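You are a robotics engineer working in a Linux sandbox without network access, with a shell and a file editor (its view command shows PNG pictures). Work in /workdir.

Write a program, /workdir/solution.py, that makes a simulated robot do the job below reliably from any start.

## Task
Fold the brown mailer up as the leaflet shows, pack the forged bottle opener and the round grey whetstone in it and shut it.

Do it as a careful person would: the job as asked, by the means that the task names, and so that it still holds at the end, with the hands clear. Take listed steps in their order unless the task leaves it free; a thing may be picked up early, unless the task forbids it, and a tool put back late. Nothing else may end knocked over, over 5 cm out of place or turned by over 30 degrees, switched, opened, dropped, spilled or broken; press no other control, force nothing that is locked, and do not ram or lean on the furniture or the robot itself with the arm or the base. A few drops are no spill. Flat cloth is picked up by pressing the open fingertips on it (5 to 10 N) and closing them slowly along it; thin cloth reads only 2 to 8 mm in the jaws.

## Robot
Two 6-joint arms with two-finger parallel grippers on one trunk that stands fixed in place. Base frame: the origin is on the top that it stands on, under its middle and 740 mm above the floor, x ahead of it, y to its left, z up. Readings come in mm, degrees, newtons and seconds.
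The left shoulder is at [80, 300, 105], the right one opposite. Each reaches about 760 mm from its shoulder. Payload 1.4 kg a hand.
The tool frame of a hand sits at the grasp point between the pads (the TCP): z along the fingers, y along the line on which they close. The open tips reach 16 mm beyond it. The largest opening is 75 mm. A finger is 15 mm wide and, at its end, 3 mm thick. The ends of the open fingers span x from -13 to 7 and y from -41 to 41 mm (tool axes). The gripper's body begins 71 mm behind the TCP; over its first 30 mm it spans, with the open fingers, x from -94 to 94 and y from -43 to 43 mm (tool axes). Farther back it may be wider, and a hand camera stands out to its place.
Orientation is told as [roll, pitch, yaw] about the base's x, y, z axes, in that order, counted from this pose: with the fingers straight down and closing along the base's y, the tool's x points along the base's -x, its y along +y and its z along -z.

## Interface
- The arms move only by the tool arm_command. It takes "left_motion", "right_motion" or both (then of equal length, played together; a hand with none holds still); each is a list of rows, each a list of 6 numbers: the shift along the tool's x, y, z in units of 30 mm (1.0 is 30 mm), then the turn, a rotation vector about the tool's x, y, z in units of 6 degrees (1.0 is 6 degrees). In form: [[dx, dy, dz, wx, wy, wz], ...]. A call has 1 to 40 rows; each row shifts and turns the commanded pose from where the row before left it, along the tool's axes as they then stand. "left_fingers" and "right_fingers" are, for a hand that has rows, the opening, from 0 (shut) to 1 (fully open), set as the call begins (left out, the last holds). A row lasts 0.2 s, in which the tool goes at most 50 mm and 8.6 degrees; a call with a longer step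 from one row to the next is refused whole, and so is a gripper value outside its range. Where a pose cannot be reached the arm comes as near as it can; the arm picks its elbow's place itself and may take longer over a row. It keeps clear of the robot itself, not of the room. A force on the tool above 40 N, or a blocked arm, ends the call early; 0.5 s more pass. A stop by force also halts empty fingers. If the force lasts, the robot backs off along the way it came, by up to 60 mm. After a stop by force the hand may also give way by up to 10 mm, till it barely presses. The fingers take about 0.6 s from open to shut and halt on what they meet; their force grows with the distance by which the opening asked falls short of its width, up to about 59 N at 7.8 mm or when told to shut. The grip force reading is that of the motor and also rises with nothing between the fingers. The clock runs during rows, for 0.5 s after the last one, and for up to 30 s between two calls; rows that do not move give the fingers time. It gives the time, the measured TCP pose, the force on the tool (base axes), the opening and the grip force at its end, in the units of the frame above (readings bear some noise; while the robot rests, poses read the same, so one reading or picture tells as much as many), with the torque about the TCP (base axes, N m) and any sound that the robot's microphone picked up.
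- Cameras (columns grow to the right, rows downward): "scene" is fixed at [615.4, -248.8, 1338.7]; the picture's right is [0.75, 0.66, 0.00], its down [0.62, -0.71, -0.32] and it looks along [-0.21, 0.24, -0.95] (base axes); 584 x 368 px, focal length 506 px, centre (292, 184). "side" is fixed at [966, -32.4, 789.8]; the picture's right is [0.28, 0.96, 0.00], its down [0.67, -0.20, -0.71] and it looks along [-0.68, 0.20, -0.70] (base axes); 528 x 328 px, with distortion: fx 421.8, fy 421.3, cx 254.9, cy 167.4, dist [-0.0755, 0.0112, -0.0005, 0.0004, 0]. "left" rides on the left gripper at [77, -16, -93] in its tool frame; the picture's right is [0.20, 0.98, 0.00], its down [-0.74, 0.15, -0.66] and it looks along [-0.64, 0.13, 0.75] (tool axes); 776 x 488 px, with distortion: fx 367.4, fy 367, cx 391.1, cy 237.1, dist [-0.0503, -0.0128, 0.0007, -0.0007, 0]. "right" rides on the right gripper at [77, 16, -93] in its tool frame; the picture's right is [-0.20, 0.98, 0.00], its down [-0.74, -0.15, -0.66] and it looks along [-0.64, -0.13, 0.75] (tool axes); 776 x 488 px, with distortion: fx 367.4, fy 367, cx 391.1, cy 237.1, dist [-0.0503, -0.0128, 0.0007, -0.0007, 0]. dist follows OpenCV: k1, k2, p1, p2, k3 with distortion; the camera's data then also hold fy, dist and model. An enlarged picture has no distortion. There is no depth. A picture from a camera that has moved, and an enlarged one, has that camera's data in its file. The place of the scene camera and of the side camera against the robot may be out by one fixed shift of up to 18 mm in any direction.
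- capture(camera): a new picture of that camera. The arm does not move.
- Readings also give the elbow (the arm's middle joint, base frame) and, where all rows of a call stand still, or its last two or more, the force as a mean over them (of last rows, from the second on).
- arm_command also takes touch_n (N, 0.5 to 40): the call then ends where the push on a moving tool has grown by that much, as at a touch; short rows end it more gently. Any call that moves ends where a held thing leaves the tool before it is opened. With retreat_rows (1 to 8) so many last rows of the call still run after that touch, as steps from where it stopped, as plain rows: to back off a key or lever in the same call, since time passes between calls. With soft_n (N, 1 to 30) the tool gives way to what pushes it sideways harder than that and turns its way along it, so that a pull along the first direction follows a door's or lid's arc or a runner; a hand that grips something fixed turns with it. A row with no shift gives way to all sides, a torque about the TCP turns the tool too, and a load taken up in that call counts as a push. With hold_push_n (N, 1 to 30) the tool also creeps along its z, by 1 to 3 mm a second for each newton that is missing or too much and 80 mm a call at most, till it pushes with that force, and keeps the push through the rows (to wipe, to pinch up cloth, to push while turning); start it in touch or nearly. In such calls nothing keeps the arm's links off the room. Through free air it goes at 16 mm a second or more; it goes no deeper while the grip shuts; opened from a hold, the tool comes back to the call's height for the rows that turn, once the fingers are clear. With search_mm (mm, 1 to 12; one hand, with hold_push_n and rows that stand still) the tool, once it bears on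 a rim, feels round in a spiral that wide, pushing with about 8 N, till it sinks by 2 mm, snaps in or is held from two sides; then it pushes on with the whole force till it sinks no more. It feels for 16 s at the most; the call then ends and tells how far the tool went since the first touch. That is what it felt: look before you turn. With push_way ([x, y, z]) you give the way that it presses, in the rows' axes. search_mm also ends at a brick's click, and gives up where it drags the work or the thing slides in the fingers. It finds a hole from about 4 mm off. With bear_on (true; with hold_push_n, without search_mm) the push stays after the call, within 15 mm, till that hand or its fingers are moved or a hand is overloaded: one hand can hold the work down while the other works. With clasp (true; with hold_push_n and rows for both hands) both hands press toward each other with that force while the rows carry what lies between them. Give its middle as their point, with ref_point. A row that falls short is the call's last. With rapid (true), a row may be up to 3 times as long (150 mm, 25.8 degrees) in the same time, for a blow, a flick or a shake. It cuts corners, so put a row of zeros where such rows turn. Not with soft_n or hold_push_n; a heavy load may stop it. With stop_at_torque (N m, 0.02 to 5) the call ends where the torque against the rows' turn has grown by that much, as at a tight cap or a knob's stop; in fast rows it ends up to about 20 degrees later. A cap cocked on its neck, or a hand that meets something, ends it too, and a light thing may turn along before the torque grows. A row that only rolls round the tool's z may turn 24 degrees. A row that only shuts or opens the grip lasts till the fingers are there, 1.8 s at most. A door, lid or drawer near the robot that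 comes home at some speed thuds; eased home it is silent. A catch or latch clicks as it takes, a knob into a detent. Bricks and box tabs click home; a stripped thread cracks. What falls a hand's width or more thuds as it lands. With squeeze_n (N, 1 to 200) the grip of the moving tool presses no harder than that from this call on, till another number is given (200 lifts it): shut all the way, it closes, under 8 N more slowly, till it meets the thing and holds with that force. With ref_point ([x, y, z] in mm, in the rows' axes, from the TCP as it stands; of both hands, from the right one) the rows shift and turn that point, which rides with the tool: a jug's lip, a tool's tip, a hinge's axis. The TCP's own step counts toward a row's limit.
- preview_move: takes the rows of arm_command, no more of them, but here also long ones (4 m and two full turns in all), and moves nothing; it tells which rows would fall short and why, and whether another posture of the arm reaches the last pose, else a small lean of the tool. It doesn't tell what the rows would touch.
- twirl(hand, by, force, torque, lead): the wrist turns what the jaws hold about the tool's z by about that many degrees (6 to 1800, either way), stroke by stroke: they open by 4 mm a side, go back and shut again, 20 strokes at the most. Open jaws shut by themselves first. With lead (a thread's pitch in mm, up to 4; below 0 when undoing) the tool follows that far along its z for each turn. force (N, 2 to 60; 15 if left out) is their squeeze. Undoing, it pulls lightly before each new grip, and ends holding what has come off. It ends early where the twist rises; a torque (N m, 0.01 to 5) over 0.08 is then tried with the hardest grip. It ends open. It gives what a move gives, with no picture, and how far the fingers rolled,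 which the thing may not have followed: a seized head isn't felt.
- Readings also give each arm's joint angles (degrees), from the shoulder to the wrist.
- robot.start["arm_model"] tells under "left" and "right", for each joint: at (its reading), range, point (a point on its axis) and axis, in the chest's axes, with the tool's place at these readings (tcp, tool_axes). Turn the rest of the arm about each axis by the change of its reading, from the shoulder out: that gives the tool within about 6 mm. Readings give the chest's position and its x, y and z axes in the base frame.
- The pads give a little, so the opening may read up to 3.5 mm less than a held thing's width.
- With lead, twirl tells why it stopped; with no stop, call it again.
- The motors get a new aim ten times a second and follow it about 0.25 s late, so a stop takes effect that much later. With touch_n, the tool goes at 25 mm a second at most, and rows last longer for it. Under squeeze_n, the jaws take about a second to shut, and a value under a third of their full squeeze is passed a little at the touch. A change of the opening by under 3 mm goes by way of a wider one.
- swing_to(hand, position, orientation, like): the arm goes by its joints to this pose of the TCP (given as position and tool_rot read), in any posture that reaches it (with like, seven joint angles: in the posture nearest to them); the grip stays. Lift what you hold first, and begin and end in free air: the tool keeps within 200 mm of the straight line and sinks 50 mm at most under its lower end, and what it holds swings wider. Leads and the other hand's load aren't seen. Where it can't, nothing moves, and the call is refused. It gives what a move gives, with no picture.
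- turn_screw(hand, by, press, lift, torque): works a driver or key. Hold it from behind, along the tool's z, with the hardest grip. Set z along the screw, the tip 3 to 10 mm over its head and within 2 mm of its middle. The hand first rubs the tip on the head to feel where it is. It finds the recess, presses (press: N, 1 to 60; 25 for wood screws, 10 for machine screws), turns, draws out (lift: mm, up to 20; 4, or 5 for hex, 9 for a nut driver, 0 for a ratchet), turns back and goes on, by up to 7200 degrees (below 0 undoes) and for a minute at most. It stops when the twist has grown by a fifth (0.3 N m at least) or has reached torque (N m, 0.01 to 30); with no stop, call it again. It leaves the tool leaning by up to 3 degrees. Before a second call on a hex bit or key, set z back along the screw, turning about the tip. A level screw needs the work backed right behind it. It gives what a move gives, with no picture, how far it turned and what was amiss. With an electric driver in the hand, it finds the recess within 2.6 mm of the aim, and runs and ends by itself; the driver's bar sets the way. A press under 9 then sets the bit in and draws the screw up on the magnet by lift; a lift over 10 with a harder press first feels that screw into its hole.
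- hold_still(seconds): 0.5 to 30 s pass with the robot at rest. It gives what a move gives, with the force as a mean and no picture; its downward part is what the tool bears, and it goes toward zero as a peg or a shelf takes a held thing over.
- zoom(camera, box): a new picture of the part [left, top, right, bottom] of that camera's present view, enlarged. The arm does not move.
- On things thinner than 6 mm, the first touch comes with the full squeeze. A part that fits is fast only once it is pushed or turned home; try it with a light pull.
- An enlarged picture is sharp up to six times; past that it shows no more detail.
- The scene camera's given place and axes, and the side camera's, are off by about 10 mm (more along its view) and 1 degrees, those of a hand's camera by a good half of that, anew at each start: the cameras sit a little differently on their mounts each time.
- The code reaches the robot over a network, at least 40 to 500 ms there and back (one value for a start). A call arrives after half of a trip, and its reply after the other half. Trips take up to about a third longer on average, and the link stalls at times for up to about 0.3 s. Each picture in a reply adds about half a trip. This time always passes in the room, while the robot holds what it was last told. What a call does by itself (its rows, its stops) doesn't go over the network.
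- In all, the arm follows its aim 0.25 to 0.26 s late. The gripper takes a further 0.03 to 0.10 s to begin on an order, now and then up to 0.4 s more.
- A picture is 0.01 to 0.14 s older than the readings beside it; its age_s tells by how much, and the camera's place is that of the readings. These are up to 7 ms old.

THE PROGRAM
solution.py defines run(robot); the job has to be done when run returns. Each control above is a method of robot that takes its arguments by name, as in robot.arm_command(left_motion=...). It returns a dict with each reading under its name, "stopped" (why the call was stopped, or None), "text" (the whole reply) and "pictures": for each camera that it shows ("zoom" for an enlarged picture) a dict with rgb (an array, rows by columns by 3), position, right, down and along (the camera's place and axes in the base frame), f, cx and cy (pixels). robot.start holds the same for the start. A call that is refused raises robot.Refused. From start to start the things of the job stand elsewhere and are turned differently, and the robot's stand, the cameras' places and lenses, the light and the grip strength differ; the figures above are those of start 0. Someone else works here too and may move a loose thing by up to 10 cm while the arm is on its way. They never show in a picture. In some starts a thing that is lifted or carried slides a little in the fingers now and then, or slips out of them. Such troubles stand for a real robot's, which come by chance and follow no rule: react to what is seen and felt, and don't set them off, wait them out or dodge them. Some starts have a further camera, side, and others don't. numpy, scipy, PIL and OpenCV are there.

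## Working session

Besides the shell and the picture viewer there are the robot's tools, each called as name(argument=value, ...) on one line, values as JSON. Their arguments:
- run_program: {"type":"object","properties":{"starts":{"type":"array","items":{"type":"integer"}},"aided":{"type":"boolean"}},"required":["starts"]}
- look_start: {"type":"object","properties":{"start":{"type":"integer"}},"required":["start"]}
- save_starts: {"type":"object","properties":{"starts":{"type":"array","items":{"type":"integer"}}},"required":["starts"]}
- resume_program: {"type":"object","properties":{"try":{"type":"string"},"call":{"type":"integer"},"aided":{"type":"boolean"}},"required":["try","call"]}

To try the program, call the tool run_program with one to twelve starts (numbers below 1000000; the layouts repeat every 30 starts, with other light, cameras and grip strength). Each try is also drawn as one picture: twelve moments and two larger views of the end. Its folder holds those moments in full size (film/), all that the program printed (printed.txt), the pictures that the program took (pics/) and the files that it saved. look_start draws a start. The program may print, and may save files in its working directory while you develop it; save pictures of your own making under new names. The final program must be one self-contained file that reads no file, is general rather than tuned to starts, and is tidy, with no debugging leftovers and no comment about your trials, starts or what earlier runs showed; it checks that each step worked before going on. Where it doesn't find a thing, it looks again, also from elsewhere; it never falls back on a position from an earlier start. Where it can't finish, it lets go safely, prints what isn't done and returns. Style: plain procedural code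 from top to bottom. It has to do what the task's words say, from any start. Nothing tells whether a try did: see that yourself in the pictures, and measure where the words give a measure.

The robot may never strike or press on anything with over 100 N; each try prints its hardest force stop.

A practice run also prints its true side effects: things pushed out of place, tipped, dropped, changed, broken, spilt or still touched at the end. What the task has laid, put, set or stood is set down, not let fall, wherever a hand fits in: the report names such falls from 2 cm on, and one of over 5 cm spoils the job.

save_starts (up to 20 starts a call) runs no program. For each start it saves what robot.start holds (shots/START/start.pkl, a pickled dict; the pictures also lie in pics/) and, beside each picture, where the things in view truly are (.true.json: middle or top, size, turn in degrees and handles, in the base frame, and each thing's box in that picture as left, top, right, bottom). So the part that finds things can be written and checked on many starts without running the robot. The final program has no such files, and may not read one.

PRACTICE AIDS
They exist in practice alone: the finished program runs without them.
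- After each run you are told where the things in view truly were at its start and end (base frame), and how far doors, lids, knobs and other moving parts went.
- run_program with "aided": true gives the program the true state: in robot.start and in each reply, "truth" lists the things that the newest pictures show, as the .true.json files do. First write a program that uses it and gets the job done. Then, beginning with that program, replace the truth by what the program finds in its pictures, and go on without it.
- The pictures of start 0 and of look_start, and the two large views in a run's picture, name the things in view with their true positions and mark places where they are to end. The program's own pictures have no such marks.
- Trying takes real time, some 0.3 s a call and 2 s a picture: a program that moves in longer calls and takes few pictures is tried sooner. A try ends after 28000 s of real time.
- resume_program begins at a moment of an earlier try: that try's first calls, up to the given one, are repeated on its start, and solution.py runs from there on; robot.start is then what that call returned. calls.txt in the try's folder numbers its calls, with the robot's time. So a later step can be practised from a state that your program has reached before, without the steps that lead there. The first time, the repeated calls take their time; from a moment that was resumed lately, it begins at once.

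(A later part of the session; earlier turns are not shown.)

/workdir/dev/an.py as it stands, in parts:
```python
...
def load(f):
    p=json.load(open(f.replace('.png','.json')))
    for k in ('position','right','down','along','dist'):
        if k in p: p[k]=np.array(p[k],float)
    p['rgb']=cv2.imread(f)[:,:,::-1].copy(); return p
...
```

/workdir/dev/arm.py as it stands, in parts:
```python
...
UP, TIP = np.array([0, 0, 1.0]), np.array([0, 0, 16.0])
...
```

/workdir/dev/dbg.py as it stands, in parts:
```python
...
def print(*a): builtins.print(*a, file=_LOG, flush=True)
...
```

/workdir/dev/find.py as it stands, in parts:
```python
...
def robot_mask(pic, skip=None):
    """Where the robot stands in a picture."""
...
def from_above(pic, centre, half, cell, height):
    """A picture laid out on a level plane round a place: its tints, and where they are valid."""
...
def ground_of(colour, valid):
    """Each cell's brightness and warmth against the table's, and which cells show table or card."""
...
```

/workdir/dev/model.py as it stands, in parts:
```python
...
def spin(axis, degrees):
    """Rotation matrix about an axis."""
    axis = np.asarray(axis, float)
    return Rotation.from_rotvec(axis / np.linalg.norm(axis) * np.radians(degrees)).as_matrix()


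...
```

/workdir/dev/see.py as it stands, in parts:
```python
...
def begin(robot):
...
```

View /workdir/tmp/s.png

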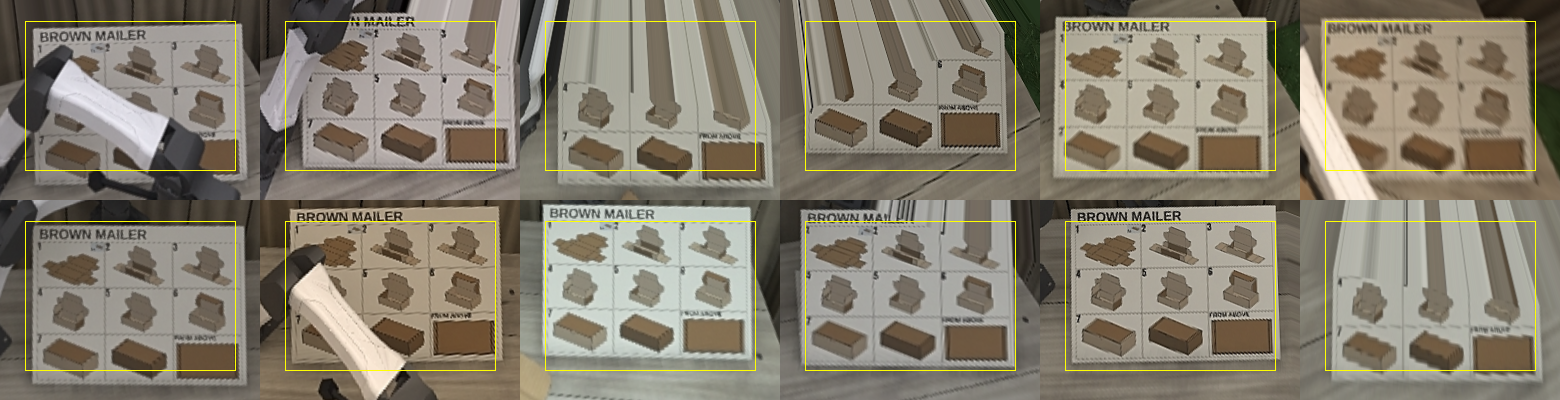

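```bash
cd /workdir; cat >> dev/find.py <<'E'


def find_leaflet(pic):
    """The middle of the leaflet's lower edge, its turn, and how well it fits: rows of drawings on pale paper that leans back."""
    cell, reach, pad, centre, marks = 10.0, 80, 28, np.array([200.0, 0]), []
    drawings, margins = [(x, -1.3) for x in (-150, -120, -15, 15, 120, 150)], [(x, 2) for x in (-200, -68, 68, 200)]
    rows = [(-22, [(x, -1.5) for x in range(-180, 181, 60)])] + [(up, drawings + margins) for up in (42, 133, 218)]
    for up, row in rows + [(up, [(x, 0.5) for x in range(-180, 181, 60)]) for up in (8, 90, 176)]:
        colour, valid = from_above(pic, centre, (reach + pad) * cell, cell, max(up, 0) * 0.89)
        light, warmth = ground_of(colour, valid)
        paper = np.clip((light - 3 * warmth - 0.2) / 0.15, -1, 1) * valid
        marks += [(paper * weight, np.array([x, up * (0.45 if up > 0 else 1), 0])) for x, weight in row]
    best = None, 0.0
    for yaw in range(0, 360, 4):
        shifts = [pad + np.round(spin(UP, yaw)[:2] @ point / cell).astype(int) for _, point in marks]
        scores = sum(paper[j:j + 2 * reach + 1, i:i + 2 * reach + 1] for (paper, _), (i, j) in zip(marks, shifts))
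        j, i = np.unravel_index(scores.argmax(), scores.shape)
        best = max(best, (np.r_[centre + (np.array([i, j]) - reach) * cell, yaw], scores.max() / 70), key=lambda match: match[1])
    return best
E
python3 dev/build.py e29; cat > tmp/v5.py <<'E'
exec(open('/workdir/tmp/v2.py').read().split("if 'shots'")[0])
for s in sorted(map(int,os.listdir('/workdir/shots'))):
    class R: start=pickle.load(open(f'/workdir/shots/{s}/start.pkl','rb'))
    begin(R); L=None; o=[]
    for f in glob.glob(f'/workdir/shots/{s}/pics/*.true.json'):
        j=json.load(open(f)); j=j if isinstance(j,list) else j.get('things',j)
        for t in j:
            if t['name']=='leaflet': L=t
    t=time.time()
    for c in ('scene','side'):
        pic=dict(R.start['pictures'][c]); pic['mask']=robot_mask(pic); f,sc=find_leaflet(pic); o+=['%.2f'%sc,f.astype(int)]
    print(s,*o,np.r_[(L['centre']+spin(UP,L['yaw'])@[0,-96,0])[:2],L['yaw']%360].astype(int) if L else '','%.1f'%(time.time()-t))
E
python3 tmp/v5.py
```

```text
0 0.52 [270 620 200] 0.54 [330 460  24] [333 423  28] 0.5
2 0.60 [340 610 208] 0.87 [420 490  28] [409 480  32] 0.6
3 0.58 [260 650  48] 0.92 [340 550  48]  0.6
4 0.73 [-140    0   80] 0.78 [-120    0   80]  0.5
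6 0.58 [290  70 212] 0.35 [180 -40 224] [294  72 214] 0.5
7 0.85 [360 440  28] 0.77 [340 420  24] [326 424  28] 0.5
8 0.88 [310 430  28] 0.33 [340 430  28] [326 430  28] 0.5
9 0.62 [360 450  40] 0.73 [340 450  40] [333 439  42] 0.5
10 0.60 [420 520  32] 0.92 [430 500  28] [437 505  30] 0.5
12 0.91 [390 430  24] 0.22 [70 30 72] [404 442  26] 0.5
13 0.57 [370 510  36] 0.73 [340 480  28] [353 488  29] 0.5
14 0.67 [480 540  64] 0.28 [-270 -700   16] [478 538  59] 0.5
15 0.88 [350 510  40] 0.23 [-170 -160  136] [333 517  43] 0.5
16 0.93 [-100  330   76] 0.67 [-110  310   76]  0.5
17 0.90 [-90 250  80] 0.59 [-110  260   88]  0.5
18 0.72 [-130   10   84] 0.84 [-130   10   84]  0.5
19 0.59 [360 590  40] 0.29 [760 470 228]  0.5
20 0.63 [390 630  48] 0.34 [-270 -390  228] [308 486  47] 0.5
21 0.66 [-120   60   80] 0.68 [-110  -80   84]  0.5
22 0.65 [270 580 204] 0.75 [360 450  28]  0.5
23 0.89 [420 570  48] 0.88 [440 560  48] [440 551  48] 0.5
24 0.89 [370 560  40] 0.35 [400 570  40]  0.5
25 0.68 [ 550 -300  312] 0.87 [ 530 -300  312]  0.5
26 0.82 [-130   50   84] 0.52 [-260  120  104]  0.5
27 0.93 [-140  280   88] 0.67 [-170  340   92]  0.4
28 0.79 [-90  40  84] 0.63 [-90  60  80]  0.4
30 0.42 [470 320 152] 0.34 [440 520  28] [333 423  28] 0.4
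31 0.74 [320 540  40] 0.79 [330 510  36] [320 502  39] 0.5
35 0.84 [400 500  32] 0.85 [400 500  32] [413 497  35] 0.5
41 0.89 [380 520  48] 0.26 [-100 -310  216] [378 496  44] 0.5
```

```bash
cd /workdir; wc -l dev/*.py | tail -60; cat dev/model.py
```

```text
    12 dev/an.py
   233 dev/arm.py
    28 dev/build.py
   260 dev/carry.py
    34 dev/clear.py
    54 dev/dbg.py
    29 dev/dry.py
    22 dev/e1.py
    16 dev/e10.py
     4 dev/e11.py
     7 dev/e12.py
    15 dev/e13.py
    45 dev/e14.py
    26 dev/e15.py
     6 dev/e16.py
     5 dev/e17.py
    20 dev/e18.py
    11 dev/e19.py
    17 dev/e2.py
     6 dev/e20.py
    22 dev/e21.py
    22 dev/e22.py
    11 dev/e23.py
     4 dev/e24.py
    10 dev/e25.py
    17 dev/e26.py
    15 dev/e27.py
     6 dev/e28.py
    32 dev/e29.py
    17 dev/e3.py
    30 dev/e4.py
    15 dev/e5.py
    13 dev/e6.py
    16 dev/e7.py
    21 dev/e8.py
    17 dev/e9.py
   131 dev/find.py
   130 dev/fit.py
   100 dev/fit_old.py
   270 dev/fold.py
    43 dev/ft.py
   218 dev/job.py
    24 dev/kin.py
    98 dev/lib0.py
   132 dev/model.py
   133 dev/model_old.py
    37 dev/opt.py
   160 dev/pack.py
    12 dev/rep.py
   124 dev/see.py
    20 dev/selfc.py
    48 dev/selffit.py
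     9 dev/sheet.py
   150 dev/sim.py
    27 dev/util.py
    24 dev/vt.py
     8 dev/where.py
  3016 total
import numpy as np
import cv2
from scipy.optimize import least_squares
from scipy.spatial import cKDTree
from scipy.spatial.transform import Rotation


def spin(axis, degrees):
    """Rotation matrix about an axis."""
    axis = np.asarray(axis, float)
    return Rotation.from_rotvec(axis / np.linalg.norm(axis) * np.radians(degrees)).as_matrix()


def unit(v):
    v = np.asarray(v, float)
    return v / np.linalg.norm(v)


def mirrored(half):
    """A whole outline from its half on the +x side."""
    return half + [(-x, y) for x, y in reversed(half)]


# The mailer's cut, lying flat: x along the box, y toward the lid. A panel has a
# parent, a point on its crease, the way it lies from that crease, and an outline.
CARD = 3.0
PANELS = {
    "base": (None, (0, 0), (0, 1), mirrored([(98.3, -52.5), (98.3, 52.5)])),
    "front": ("base", (0, -52.5), (0, -1), mirrored([(95.2, -111.1), (95.2, -52.5)])),
    "back": ("base", (0, 52.5), (0, 1), mirrored([(95.2, 52.5), (95.2, 111.4)])),
    "lid": ("back", (0, 111.4), (0, 1), mirrored([(87.6, 111.4), (87.6, 213.3)])),
    "tuck": ("lid", (0, 213.3), (0, 1), mirrored(
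        [(82.4, 213.3), (82.4, 245), (80.4, 254), (74.5, 261.5), (61.5, 265.5)])),
}
EAR = [(95.2, 55.5), (139.7, 55.8), (142.9, 58.9), (142.9, 93.2), (118.2, 107.5), (95.2, 109)]
for tag, sx in (("+", 1), ("-", -1)):
    for name, parent, crease, outline in (
            ("front ear", "front", 95.2, [(x, -y) for x, y in reversed(EAR)]),
            ("back ear", "back", 95.2, EAR),
            ("outer", "base", 98.3, [(98.3, -53.4), (157.4, -53.5), (157.4, 53.5), (98.3, 53.4)]),
            ("top", "outer" + tag, 157.4, [(157.4, -49.6), (164.1, -49.3), (164.1, 49.3), (157.4, 49.6)]),
            ("inner", "top" + tag, 164.1, [(164.1, -49.3), (220.5, -46.5), (220.5, 46.5), (164.1, 49.3)]),
            ("wing", "lid", 87.6, [(87.6, 114), (96.5, 115.3), (111.4, 124.2), (124.8, 138.6),
                                   (136.6, 157.1), (136.7, 188.3), (87.6, 206.1)])):
        PANELS[name + tag] = (parent, (sx * crease, 0), (sx, 0), [(sx * x, y) for x, y in outline][::sx])
NAMES = list(PANELS)
SLOTS = [[(sx * 89.2, sy * 16.5), (sx * 94, sy * 16.5), (sx * 94, sy * 38.5), (sx * 89.2, sy * 38.5)][::-sx * sy]
         for sx in (1, -1) for sy in (1, -1)]
NOTCH = [(-10.8 * np.cos(a), -111.1 + 10.8 * np.sin(a)) for a in np.linspace(0.1, np.pi - 0.1, 6)]


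def panel_frames(folds):
    """Each panel's turn and shift from the flat cut, for fold angles in degrees."""
    turns, shifts = np.tile(np.eye(3), (len(NAMES), 1, 1)), np.zeros((len(NAMES), 3))
    for i, name in enumerate(NAMES[1:], 1):
        parent, (px, py), (dx, dy), _ = PANELS[name]
        j, a = NAMES.index(parent), np.radians(folds.get(name, 0.0))
        k = np.array([[0, 0, -dx], [0, 0, -dy], [dx, dy, 0.0]])
        turn = np.eye(3) + np.sin(a) * k + (1 - np.cos(a)) * k @ k
        pivot = np.array([px, py, CARD / 2])
        turns[i], shifts[i] = turns[j] @ turn, shifts[j] + turns[j] @ (pivot - turn @ pivot)
    return turns, shifts


def inside(name, xy, margin=0.0):
    """Which flat points lie within a panel's outline."""
    a = np.array(PANELS[name][3], float)
    e = np.roll(a, -1, 0) - a
    n = np.stack([e[:, 1], -e[:, 0]], 1) / np.linalg.norm(e, axis=1)[:, None]
    return np.all(xy @ n.T - np.sum(a * n, 1) < margin, axis=-1)


def edge_samples(step):
    """Points along cut edges and creases: panel, place, outward normal, panel beyond a crease or -1."""
    rows = []
    loops = [(i, PANELS[name][3] + PANELS[name][3][:1]) for i, name in enumerate(NAMES)]
    loops += [(0, slot + slot[:1]) for slot in SLOTS] + [(1, NOTCH)]
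    for i, loop in loops:
        joined = [j for j, other in enumerate(NAMES) if PANELS[other][0] == NAMES[i] or PANELS[NAMES[i]][0] == other]
        for a, b in zip(np.array(loop[:-1], float), np.array(loop[1:], float)):
            length = np.linalg.norm(b - a)
            normal = np.array([b[1] - a[1], a[0] - b[0]]) / length
            count = int(round(length / step))
            for t in (np.arange(count) + 0.5) / max(count, 1):
                p = a + t * (b - a)
                beyond = [j for j in joined if inside(NAMES[j], p + 0.7 * normal)]
                if NAMES[i] != "front" or loop is NOTCH or p[1] > -110 or abs(p[0]) > 12:
                    rows.append((i, *p, *normal, beyond[0] if beyond else -1))
    rows = np.array(rows)
    return rows[:, 0].astype(int), rows[:, 1:3], rows[:, 3:5], rows[:, 5].astype(int)


def project(pic, points):
    """Pixels of points, and their depths."""
    d = (np.asarray(points, float) - pic["position"]) @ np.stack([pic["right"], pic["down"], pic["along"]], 1)
    z = np.maximum(d[..., 2], 1e-3)
    x, y = d[..., 0] / z, d[..., 1] / z
    if "dist" in pic:
        k1, k2, p1, p2, k3 = pic["dist"]
        r2 = np.minimum(x * x + y * y, 2.2)
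        k = 1 + r2 * (k1 + r2 * (k2 + r2 * k3))
        x, y = x * k + 2 * p1 * x * y + p2 * (r2 + 2 * x * x), y * k + p1 * (r2 + 2 * y * y) + 2 * p2 * x * y
    return np.stack([pic["cx"] + pic["f"] * x, pic["cy"] + pic.get("fy", pic["f"]) * y], -1), d[..., 2]


def rays(pic, pixels):
    """Directions in which pixels look."""
    k = np.array([[pic["f"], 0, pic["cx"]], [0, pic.get("fy", pic["f"]), pic["cy"]], [0, 0, 1]], float)
    xy = cv2.undistortPoints(np.asarray(pixels, float).reshape(-1, 1, 2), k, np.asarray(pic.get("dist", np.zeros(5)), float))[:, 0]
    return xy[:, :1] * pic["right"] + xy[:, 1:] * pic["down"] + pic["along"]


def moved(pic, turn, shift, about):
    """The picture with its camera turned about a point and shifted."""
    out = dict(pic)
    out["position"] = about + turn @ (pic["position"] - about) + shift
    for key in ("right", "down", "along"):
        out[key] = turn @ pic[key]
    return out


def sample(image, uv):
    """Values of an image at pixels of any shape."""
    flat = uv.reshape(-1, uv.shape[-2], 2).astype(np.float32)
    out = cv2.remap(image, flat[..., 0], flat[..., 1], cv2.INTER_LINEAR, borderMode=cv2.BORDER_REPLICATE)
    return out.reshape(uv.shape[:-1] + image.shape[2:])


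def tint(rgb):
    """Log brightness and two log colour ratios."""
    g = np.log(rgb.astype(np.float32) + 6)
    return np.stack([g.mean(-1), g[..., 0] - g[..., 1], g[..., 1] - g[..., 2]], -1)
```

```bash
cd /workdir; cat dev/arm.py dev/see.py
```

```text
# The arms: joint ranges, stiffness (N mm per radian) and link lengths.
SIDE = {"left": 1, "right": -1}
RANGE = np.array([[-148, 173], [-88, 118], [2, 175], [-88, 88], [2, 178], [-118, 118]], float)
STIFFNESS = np.array([80, 80, 80, 10, 10, 10]) * 1e3
UPPER, FORE, FORE_BEND, WRIST, TOOL = 264.0, 252.24, np.radians(13.76), 74.0, np.array([44.1, 0, 165.9])
UP, TIP = np.array([0, 0, 1.0]), np.array([0, 0, 16.0])
FINGER = [(16, -5, 5, 0, 2.5), (0, -13, 7, 0, 4.5), (-10, -24, 7, 0, 6.5), (-20, -35, 7, 0, 10),
          (-35, -52, 8, 0, 16.5), (-57, -85, 10, 0, 26)]
state = {}


def about(i, angle):
    """Rotation about the x, y or z axis, in radians."""
    m, j, k = np.eye(3), (i + 1) % 3, (i + 2) % 3
    m[j, j] = m[k, k] = np.cos(angle)
    m[k, j], m[j, k] = np.sin(angle), -np.sin(angle)
    return m


def turn_of(matrix):
    """Rotation vector in degrees."""
    return np.degrees(Rotation.from_matrix(matrix).as_rotvec())


def forward(hand, joints):
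    """Place and axes of the TCP."""
    s, q = SIDE[hand], np.radians(joints)
    a, b, c = q[1], q[1] + q[2] - FORE_BEND, q[1] + q[2] + q[3]
    swing = about(2, -s * q[0])
    wrist = swing @ [20 + UPPER * np.sin(a) + FORE * np.sin(b) + WRIST * np.sin(c), 0,
                     UPPER * np.cos(a) + FORE * np.cos(b) + WRIST * np.cos(c)] + [60, 300 * s, 105]
    axes = swing @ about(1, c) @ about(0, -s * (q[4] - np.pi / 2)) @ about(2, -s * q[5])
    return wrist + axes @ TOOL, axes


def inverse(hand, place, axes):
    """Joint angles for a pose of the TCP, and by how much they stay within reach."""
    s = SIDE[hand]
    w = place - axes @ TOOL - [60, 300 * s, 105]
    swing = np.arctan2(w[1], w[0])
    m = about(2, -swing) @ axes
    pitch = np.arctan2(m[0, 2], m[2, 2]) % (2 * np.pi)
    r, z = np.hypot(w[0], w[1]) - 20 - WRIST * np.sin(pitch), w[2] - WRIST * np.cos(pitch)
    bend = np.arccos(np.clip((r * r + z * z - UPPER ** 2 - FORE ** 2) / (2 * UPPER * FORE), -1, 1))
    lift = np.arctan2(r, z) - np.arctan2(FORE * np.sin(bend), UPPER + FORE * np.cos(bend))
    q = np.degrees([-s * swing, lift, bend + FORE_BEND, pitch - lift - bend - FORE_BEND,
                    np.pi / 2 - s * np.arcsin(np.clip(-m[1, 2], -1, 1)), -s * np.arctan2(m[1, 0], m[1, 1])])
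    return q, min(np.min(q - RANGE[:, 0]), np.min(RANGE[:, 1] - q), UPPER + FORE - np.hypot(r, z))


def jacobian(hand, joints, point):
    """Shift of a point of the tool (mm) and the tool's turn (degrees) for one degree of each joint."""
    place, axes = forward(hand, joints)
    columns = []
    for step in np.eye(6) * 0.01:
        p, r = forward(hand, joints + step)
        d = r @ axes.T
        columns.append(np.r_[p + r @ point - place - axes @ point, np.degrees([d[2, 1], d[0, 2], d[1, 0]])] / 0.01)
    return np.array(columns).T


def call(name, **arguments):
    """One call to the robot; keeps the newest readings."""
    reply = getattr(state["robot"], name)(**arguments)
    if "left_position" in reply:
        state["reply"] = reply
    return reply


def joints_read(hand):
    return np.delete(np.array(state["reply"][hand + "_joint angles"], float), 2)


def joints_now(hand):
    """The joint readings, refined by the pose reading."""
    reply = state["reply"]
    axes = Rotation.from_euler("xyz", reply[hand + "_tool_rot"], degrees=True).as_matrix() @ np.diag([-1.0, 1, -1])
    q = joints_read(hand)
    p, r = forward(hand, q)
    slope = jacobian(hand, q, np.zeros(3))
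    miss = np.r_[reply[hand + "_position"] - p, turn_of(axes @ r.T)]
    weight = np.diag([1, 1, 1, 4, 4, 4]) / 0.3 ** 2
    return q + np.linalg.solve(slope.T @ weight @ slope + np.eye(6) / 0.12 ** 2, slope.T @ weight @ miss)


def offsets(hand):
    """By how much the true joint angles differ from their readings."""
    return state["belief"][3:9] if hand == "left" else state["belief"][9:15]


def box_frame():
    x, y, yaw = state["belief"][:3]
    return np.array([x, y, 0.0]), spin(UP, yaw)


def width(hand):
    return state["reply"][hand + "_width"]


def hand_pose(hand, point=TIP):
    """Where a point of the tool truly is, and the tool's axes, in the box's frame."""
    p, r = forward(hand, joints_now(hand) + offsets(hand))
    centre, frame = box_frame()
    return frame.T @ (p + r @ point - centre), frame.T @ r


def pose(place, axes, point=TIP, push=(0, 0, 0)):
    """A waypoint in the box's frame: that point of the tool at that place, pushing with that force."""
    return np.array(place, float), axes, np.array(point, float), np.array(push, float)


def pointing(z, x):
    """Tool axes with the fingers along z and the camera's side toward x."""
    z = unit(z)
    x = unit(np.array(x, float) - z * np.dot(x, z))
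    return np.stack([x, np.cross(z, x), z], 1)


def solve(hand, waypoint):
    """Joint readings at a waypoint, the extra aim that gives its push, and the room left in reach."""
    place, axes, point, push = waypoint
    centre, frame = box_frame()
    q, room = inverse(hand, centre + frame @ (place - axes @ point), frame @ axes)
    extra = np.zeros(6)
    if push.any():
        extra = np.degrees(np.degrees(jacobian(hand, q, point)[:3].T @ (frame @ push)) / STIFFNESS)
    q = q - offsets(hand)
    return q, extra, min(room, inverse(hand, *forward(hand, q + extra))[1])


def trace(hand, waypoints, step, turn):
    """Joint goals and extra aims, one for each row, along straight lines through the waypoints."""
    p, r = forward(hand, state["goal"][hand] + offsets(hand))
    centre, frame = box_frame()
    p, r, had, out = frame.T @ (p - centre), frame.T @ r, state["extra"][hand], []
    for place, axes, point, push in waypoints:
        start, rotation = p + r @ point, turn_of(axes @ r.T)
        extra = solve(hand, (place, axes, point, push))[1]
        count = int(np.ceil(max(np.linalg.norm(place - start) / step, np.linalg.norm(rotation) / turn,
                                np.abs(extra - had).max() / 2.5, 1)))
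        for t in np.arange(1, count + 1) / count:
            between = Rotation.from_rotvec(np.radians(rotation * t)).as_matrix() @ r
            q, _, room = solve(hand, pose(start + t * (place - start), between, point))
            if room < 0:
                raise Stuck("the %s arm cannot reach its way" % hand)
            out.append((q, had + t * (extra - had)))
        p, r, had = place - axes @ point, axes, extra
    return out


def take_stock(hand):
    """Takes the measured pose as the commanded one, as the robot does at the start and after a stop."""
    q = joints_now(hand)
    state["goal"][hand], state["aim"][hand] = q, forward(hand, q)
    state["extra"][hand], state["lead"][hand] = np.zeros(6), np.zeros(6)


def play(plans, fingers=None, rest=0, **options):
    """Runs joint goals on one or both arms, leading each joint by its friction."""
    fingers, count = fingers or {}, max(len(plan) for plan in plans.values())
    aims = {}
    for hand, plan in plans.items():
        plan = plan or [(state["goal"][hand], state["extra"][hand])]
        at, lead, aims[hand] = joints_now(hand), state["lead"][hand], []
        if state["extra"][hand].any():
            at = state["goal"][hand]
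        for q, extra in plan + plan[-1:] * (max(count, 1) - len(plan)):
            moving = np.abs(q - at) > 0.1
            lead = np.where(moving, np.sign(q - at), lead)
            at = np.where(moving, q, at)
            aims[hand].append(np.clip(q + extra + lead * state["slack"][hand] + state["bias"][hand],
                                      RANGE[:, 0] + 0.5, RANGE[:, 1] - 0.5))
        state["goal"][hand], state["extra"][hand], state["lead"][hand] = *plan[-1], lead
    rows = {hand: [] for hand in plans}
    for i in range(max(count, 1)):
        ends = {hand: forward(hand, aims[hand][i]) for hand in plans}
        parts = max(int(max(np.linalg.norm(ends[h][0] - state["aim"][h][0]) / 48,
                            np.linalg.norm(turn_of(state["aim"][h][1].T @ ends[h][1])) / 8.4)) + 1 for h in plans)
        for hand in plans:
            (p, r), (p1, r1) = state["aim"][hand], ends[hand]
            rotation = turn_of(r.T @ r1) / parts
            for _ in range(parts):
                rows[hand].append([float(v) for v in np.r_[r.T @ (p1 - p) / parts / 30, rotation / 6]])
                r = r @ Rotation.from_rotvec(np.radians(rotation)).as_matrix()
            state["aim"][hand] = ends[hand]
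    for hand in plans:
        rows[hand] += [[0.0] * 6] * rest
    for first in range(0, len(rows[hand]), 40):
        arguments = {h + "_motion": rows[h][first:first + 40] for h in plans}
        arguments.update({h + "_fingers": float(np.clip(mm / 75, 0, 1)) for h, mm in fingers.items()})
        reply = call("arm_command", **arguments, **options)
        if reply["stopped"] or "out of reach" in reply["text"]:
            for hand in plans:
                take_stock(hand)
            if "left the tool" not in (reply["stopped"] or ""):
                raise Stuck("a move was stopped: %s" % (reply["stopped"] or "out of reach"))
            if state["carrying"]:
                raise Stuck("the %s slipped out of the fingers" % state["carrying"])
            done = min(min(range(len(plan)), key=lambda i: np.abs(plan[i][0] - state["goal"][hand]).max(), default=0)
                       for hand, plan in plans.items())
            return play({hand: plan[done:] for hand, plan in plans.items()}, fingers, rest, **options)


def move(hand, waypoints, opening=None, step=20, turn=6, rest=0, **options):
    """Moves one hand along straight lines; step and turn are those of a row of 0.2 s."""
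    play({hand: trace(hand, waypoints, step, turn)}, None if opening is None else {hand: opening}, rest, **options)


def swing(goals, fingers=None):
    """Moves hands through free air to lists of joint angles."""
    plans = {}
    for hand, stations in goals.items():
        q, plans[hand] = state["goal"][hand], []
        for goal in np.array(stations, float):
            count = int(np.abs((goal - q) / [5, 5, 6, 7, 7, 8]).max()) + 2
            plans[hand] += [(q + (goal - q) * t, np.zeros(6)) for t in np.arange(1, count + 1) / count]
            q = goal
    play(plans, fingers)


def travel(waypoints, fingers=None):
    """Moves hands through free air, joint by joint."""
    goals = {hand: [solve(hand, waypoint) for waypoint in way] for hand, way in waypoints.items()}
    for hand, way in goals.items():
        if min(room for _, _, room in way) < 0:
            raise Stuck("the %s arm cannot reach its goal" % hand)
    swing({hand: [q for q, _, _ in way] for hand, way in goals.items()}, fingers)


class Stuck(Exception):
    """A step that cannot be done."""


def finger_points(opening, side):
    """Corners of one finger in the tool's frame, section by section."""
    return np.array([[(x, side * (opening / 2 + y), z) for x in (x0, x1) for y in (y0, y1)] for z, x0, x1, y0, y1 in FINGER], float)


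def tool_view(hand):
    """A new picture of a hand's camera, with the camera's place in the tool's frame."""
    pic = dict(call("capture", camera=hand)["pictures"][hand])
    s = SIDE[hand]
    u, _, v = np.linalg.svd([[0.2028 * s, 0.9792, 0], [-0.7390, 0.1531 * s, -0.6561], [-0.6425, 0.1331 * s, 0.7547]])
    pic["right"], pic["down"], pic["along"] = u @ v
    pic["position"] = np.array([77.3, -15.7 * s, -93.2])
    return moved(pic, *state["mount"][hand], np.zeros(3))


def find_tip(pic, opening, side):
    """The middle of the last few pixels of a fingertip that is seen against the card."""
    tip, root = project(pic, [[3, side * (opening / 2 + 1.5), 16], [3, side * (opening / 2 + 4.5), -10]])[0]
    corner, ahead = tip.astype(int) - [60, 40], unit(tip - root)
    part = tint(cv2.GaussianBlur(pic["rgb"], (0, 0), 0.7))[corner[1]:corner[1] + 115, corner[0]:corner[0] + 120]
    warmth = cv2.GaussianBlur(part[..., 0] + part[..., 1] + part[..., 2], (0, 0), 1.0)
    level = (np.percentile(warmth, 3) + np.percentile(warmth, 60)) / 2
    blob = cv2.morphologyEx((warmth < level).astype(np.uint8), cv2.MORPH_OPEN, np.ones((5, 5), np.uint8))
    count, labels, stats, _ = cv2.connectedComponentsWithStats(blob)
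    if count < 2:
        return None
    points = np.argwhere(labels == 1 + np.argmax(stats[1:, 4]))[:, ::-1]
    end = points[np.argsort(points @ ahead)[-30:]].mean(0) + corner
    size = 4
    grid = (np.stack(np.meshgrid(*[np.arange(-16 * size, 16 * size + 1) / size] * 2), -1) + end)
    bright = sample(pic["rgb"].astype(np.float32), grid) @ np.array([0.6, 0.4, 0], np.float32)
    bright = cv2.GaussianBlur(bright, (0, 0), 2.0)
    near = np.linalg.norm(grid - end + 7 * ahead, axis=-1) < 3
    dark, light = np.median(bright[near]), np.median(bright[(grid - end) @ ahead > 7])
    if light < 1.25 * dark:
        return None
    blob = cv2.morphologyEx((bright < (dark + light) / 2).astype(np.uint8), cv2.MORPH_OPEN, np.ones((13, 13), np.uint8))
    labels = cv2.connectedComponents(blob)[1]
    points = grid[labels == np.median(labels[near])]
    return points[np.argsort(points @ ahead)[-70 * size * size:]].mean(0)


def find_mount(hand):
    """Finds how a hand's camera sits, from its open fingertips over the card."""
    state["mount"][hand] = np.eye(3), np.zeros(3)
    pic, opening = tool_view(hand), 75.0
    tips = [find_tip(pic, opening, side) for side in (-1, 1)]
    if tips[0] is None or tips[1] is None:
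        return False
    marks = np.array([[TIP_MARK[0], side * (opening / 2 + TIP_MARK[1]), TIP_MARK[2]] for side in (-1, 1)])
    spread, x = np.array([0.4, 0.4, 0.4, 6, 6, 6]), np.zeros(6)

    def mount(x):
        turn = Rotation.from_rotvec(np.radians(x[:3])).as_matrix()
        return turn, x[3:] + pic["position"] - turn @ pic["position"]

    def miss(x):
        return np.r_[(project(moved(pic, *mount(x), np.zeros(3)), marks)[0] - tips).ravel() / 0.5, x / spread]

    fit = least_squares(miss, x)
    state["mount"][hand] = mount(fit.x)
    return np.sum(fit.fun ** 2) < 60


TIP_MARK = (3.3, 1.8, 15.8)


def finger_mask(pic, opening):
    """Where the hand's own fingers are in its picture."""
    mask = np.zeros(pic["rgb"].shape[:2], np.uint8)
    for side in (-1, 1):
        sections = project(pic, finger_points(opening, side))[0]
        for a, b in zip(sections[:-1], sections[1:]):
            cv2.fillConvexPoly(mask, cv2.convexHull(np.clip(np.r_[a, b], -3000, 3000).astype(np.int32)), 1)
    mask[int(0.8 * len(mask)):] = 1
    return cv2.dilate(mask, np.ones((17, 17), np.uint8))


def doubt(place=0.0, yaw=0.0):
    """Allows that the box has moved by about that much."""
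    state["spread"][:3, :3] += np.diag([place, place, yaw]) ** 2


def look(hand, loose=None, reaches=(24, 12, 6, 4, 3), share=0.35):
    """Fits the mailer in a hand's picture; corrects the box's place, the arm's offsets and the loose folds."""
    pic = tool_view(hand)
    block, q = finger_mask(pic, width(hand)), joints_now(hand)
    own = slice(3, 9) if hand == "left" else slice(9, 15)
    change = np.abs(q - state["looked"][hand]).max()
    state["spread"][own, own] += np.eye(6) * (0.1 + 0.01 * min(change, 60)) ** 2
    state["looked"][hand] = q
    tip, axes = hand_pose(hand)
    slope, frame = np.zeros((6, 15)), box_frame()[1]
    arm = jacobian(hand, q + offsets(hand), TIP)
    slope[:3, own], slope[3:, own] = frame.T @ arm[3:], frame.T @ arm[:3]
    slope[3:, :2], slope[2, 2], slope[3:, 2] = -frame.T[:, :2], -1, -np.radians(np.cross(UP, tip))
    expected = slope @ state["spread"] @ slope.T
    sd = np.sqrt(np.diag(expected))
    fit = fit_view(moved(pic, axes, tip - axes @ TIP, np.zeros(3)), state["folds"], loose or {},
                   2 * sd[:3] + 0.5, 2 * sd[3:] + 1.5, tip, reaches, block)
    if fit is None or fit["good"] < 40 or fit["share"] < share:
        return None
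    gain = state["spread"] @ slope.T @ np.linalg.inv(expected + fit["cover"][:6, :6] + np.diag([0.1] * 3 + [0.2] * 3) ** 2)
    state["belief"] += gain @ fit["change"][:6]
    state["spread"] = (np.eye(15) - gain @ slope) @ state["spread"]
    state["folds"] = fit["folds"]
    return fit


def begin(robot):
    state.update(robot=robot, reply=robot.start, belief=np.zeros(15), folds={}, calibrated=set(), things={}, carrying=None,
                 spread=np.diag([15.0, 15, 2] + [0.7, 1, 1, 2.5, 2.5, 2.5] * 2) ** 2)
    state["scene error"], state["not at"] = np.zeros(3), {OPENER: [], STONE: []}
    for key in ("goal", "aim", "extra", "lead", "slack", "bias", "mount", "looked"):
        state[key] = {}
    for hand in SIDE:
        q = joints_now(hand)
        state["goal"][hand], state["looked"][hand], state["aim"][hand] = q, q, forward(hand, q)
        for key in ("extra", "lead", "bias"):
            state[key][hand] = np.zeros(6)
        state["slack"][hand] = np.array([0.33, 0.75, 0.5, 0.33, 0.5, 0.5])
        state["mount"][hand] = np.eye(3), np.zeros(3)
```

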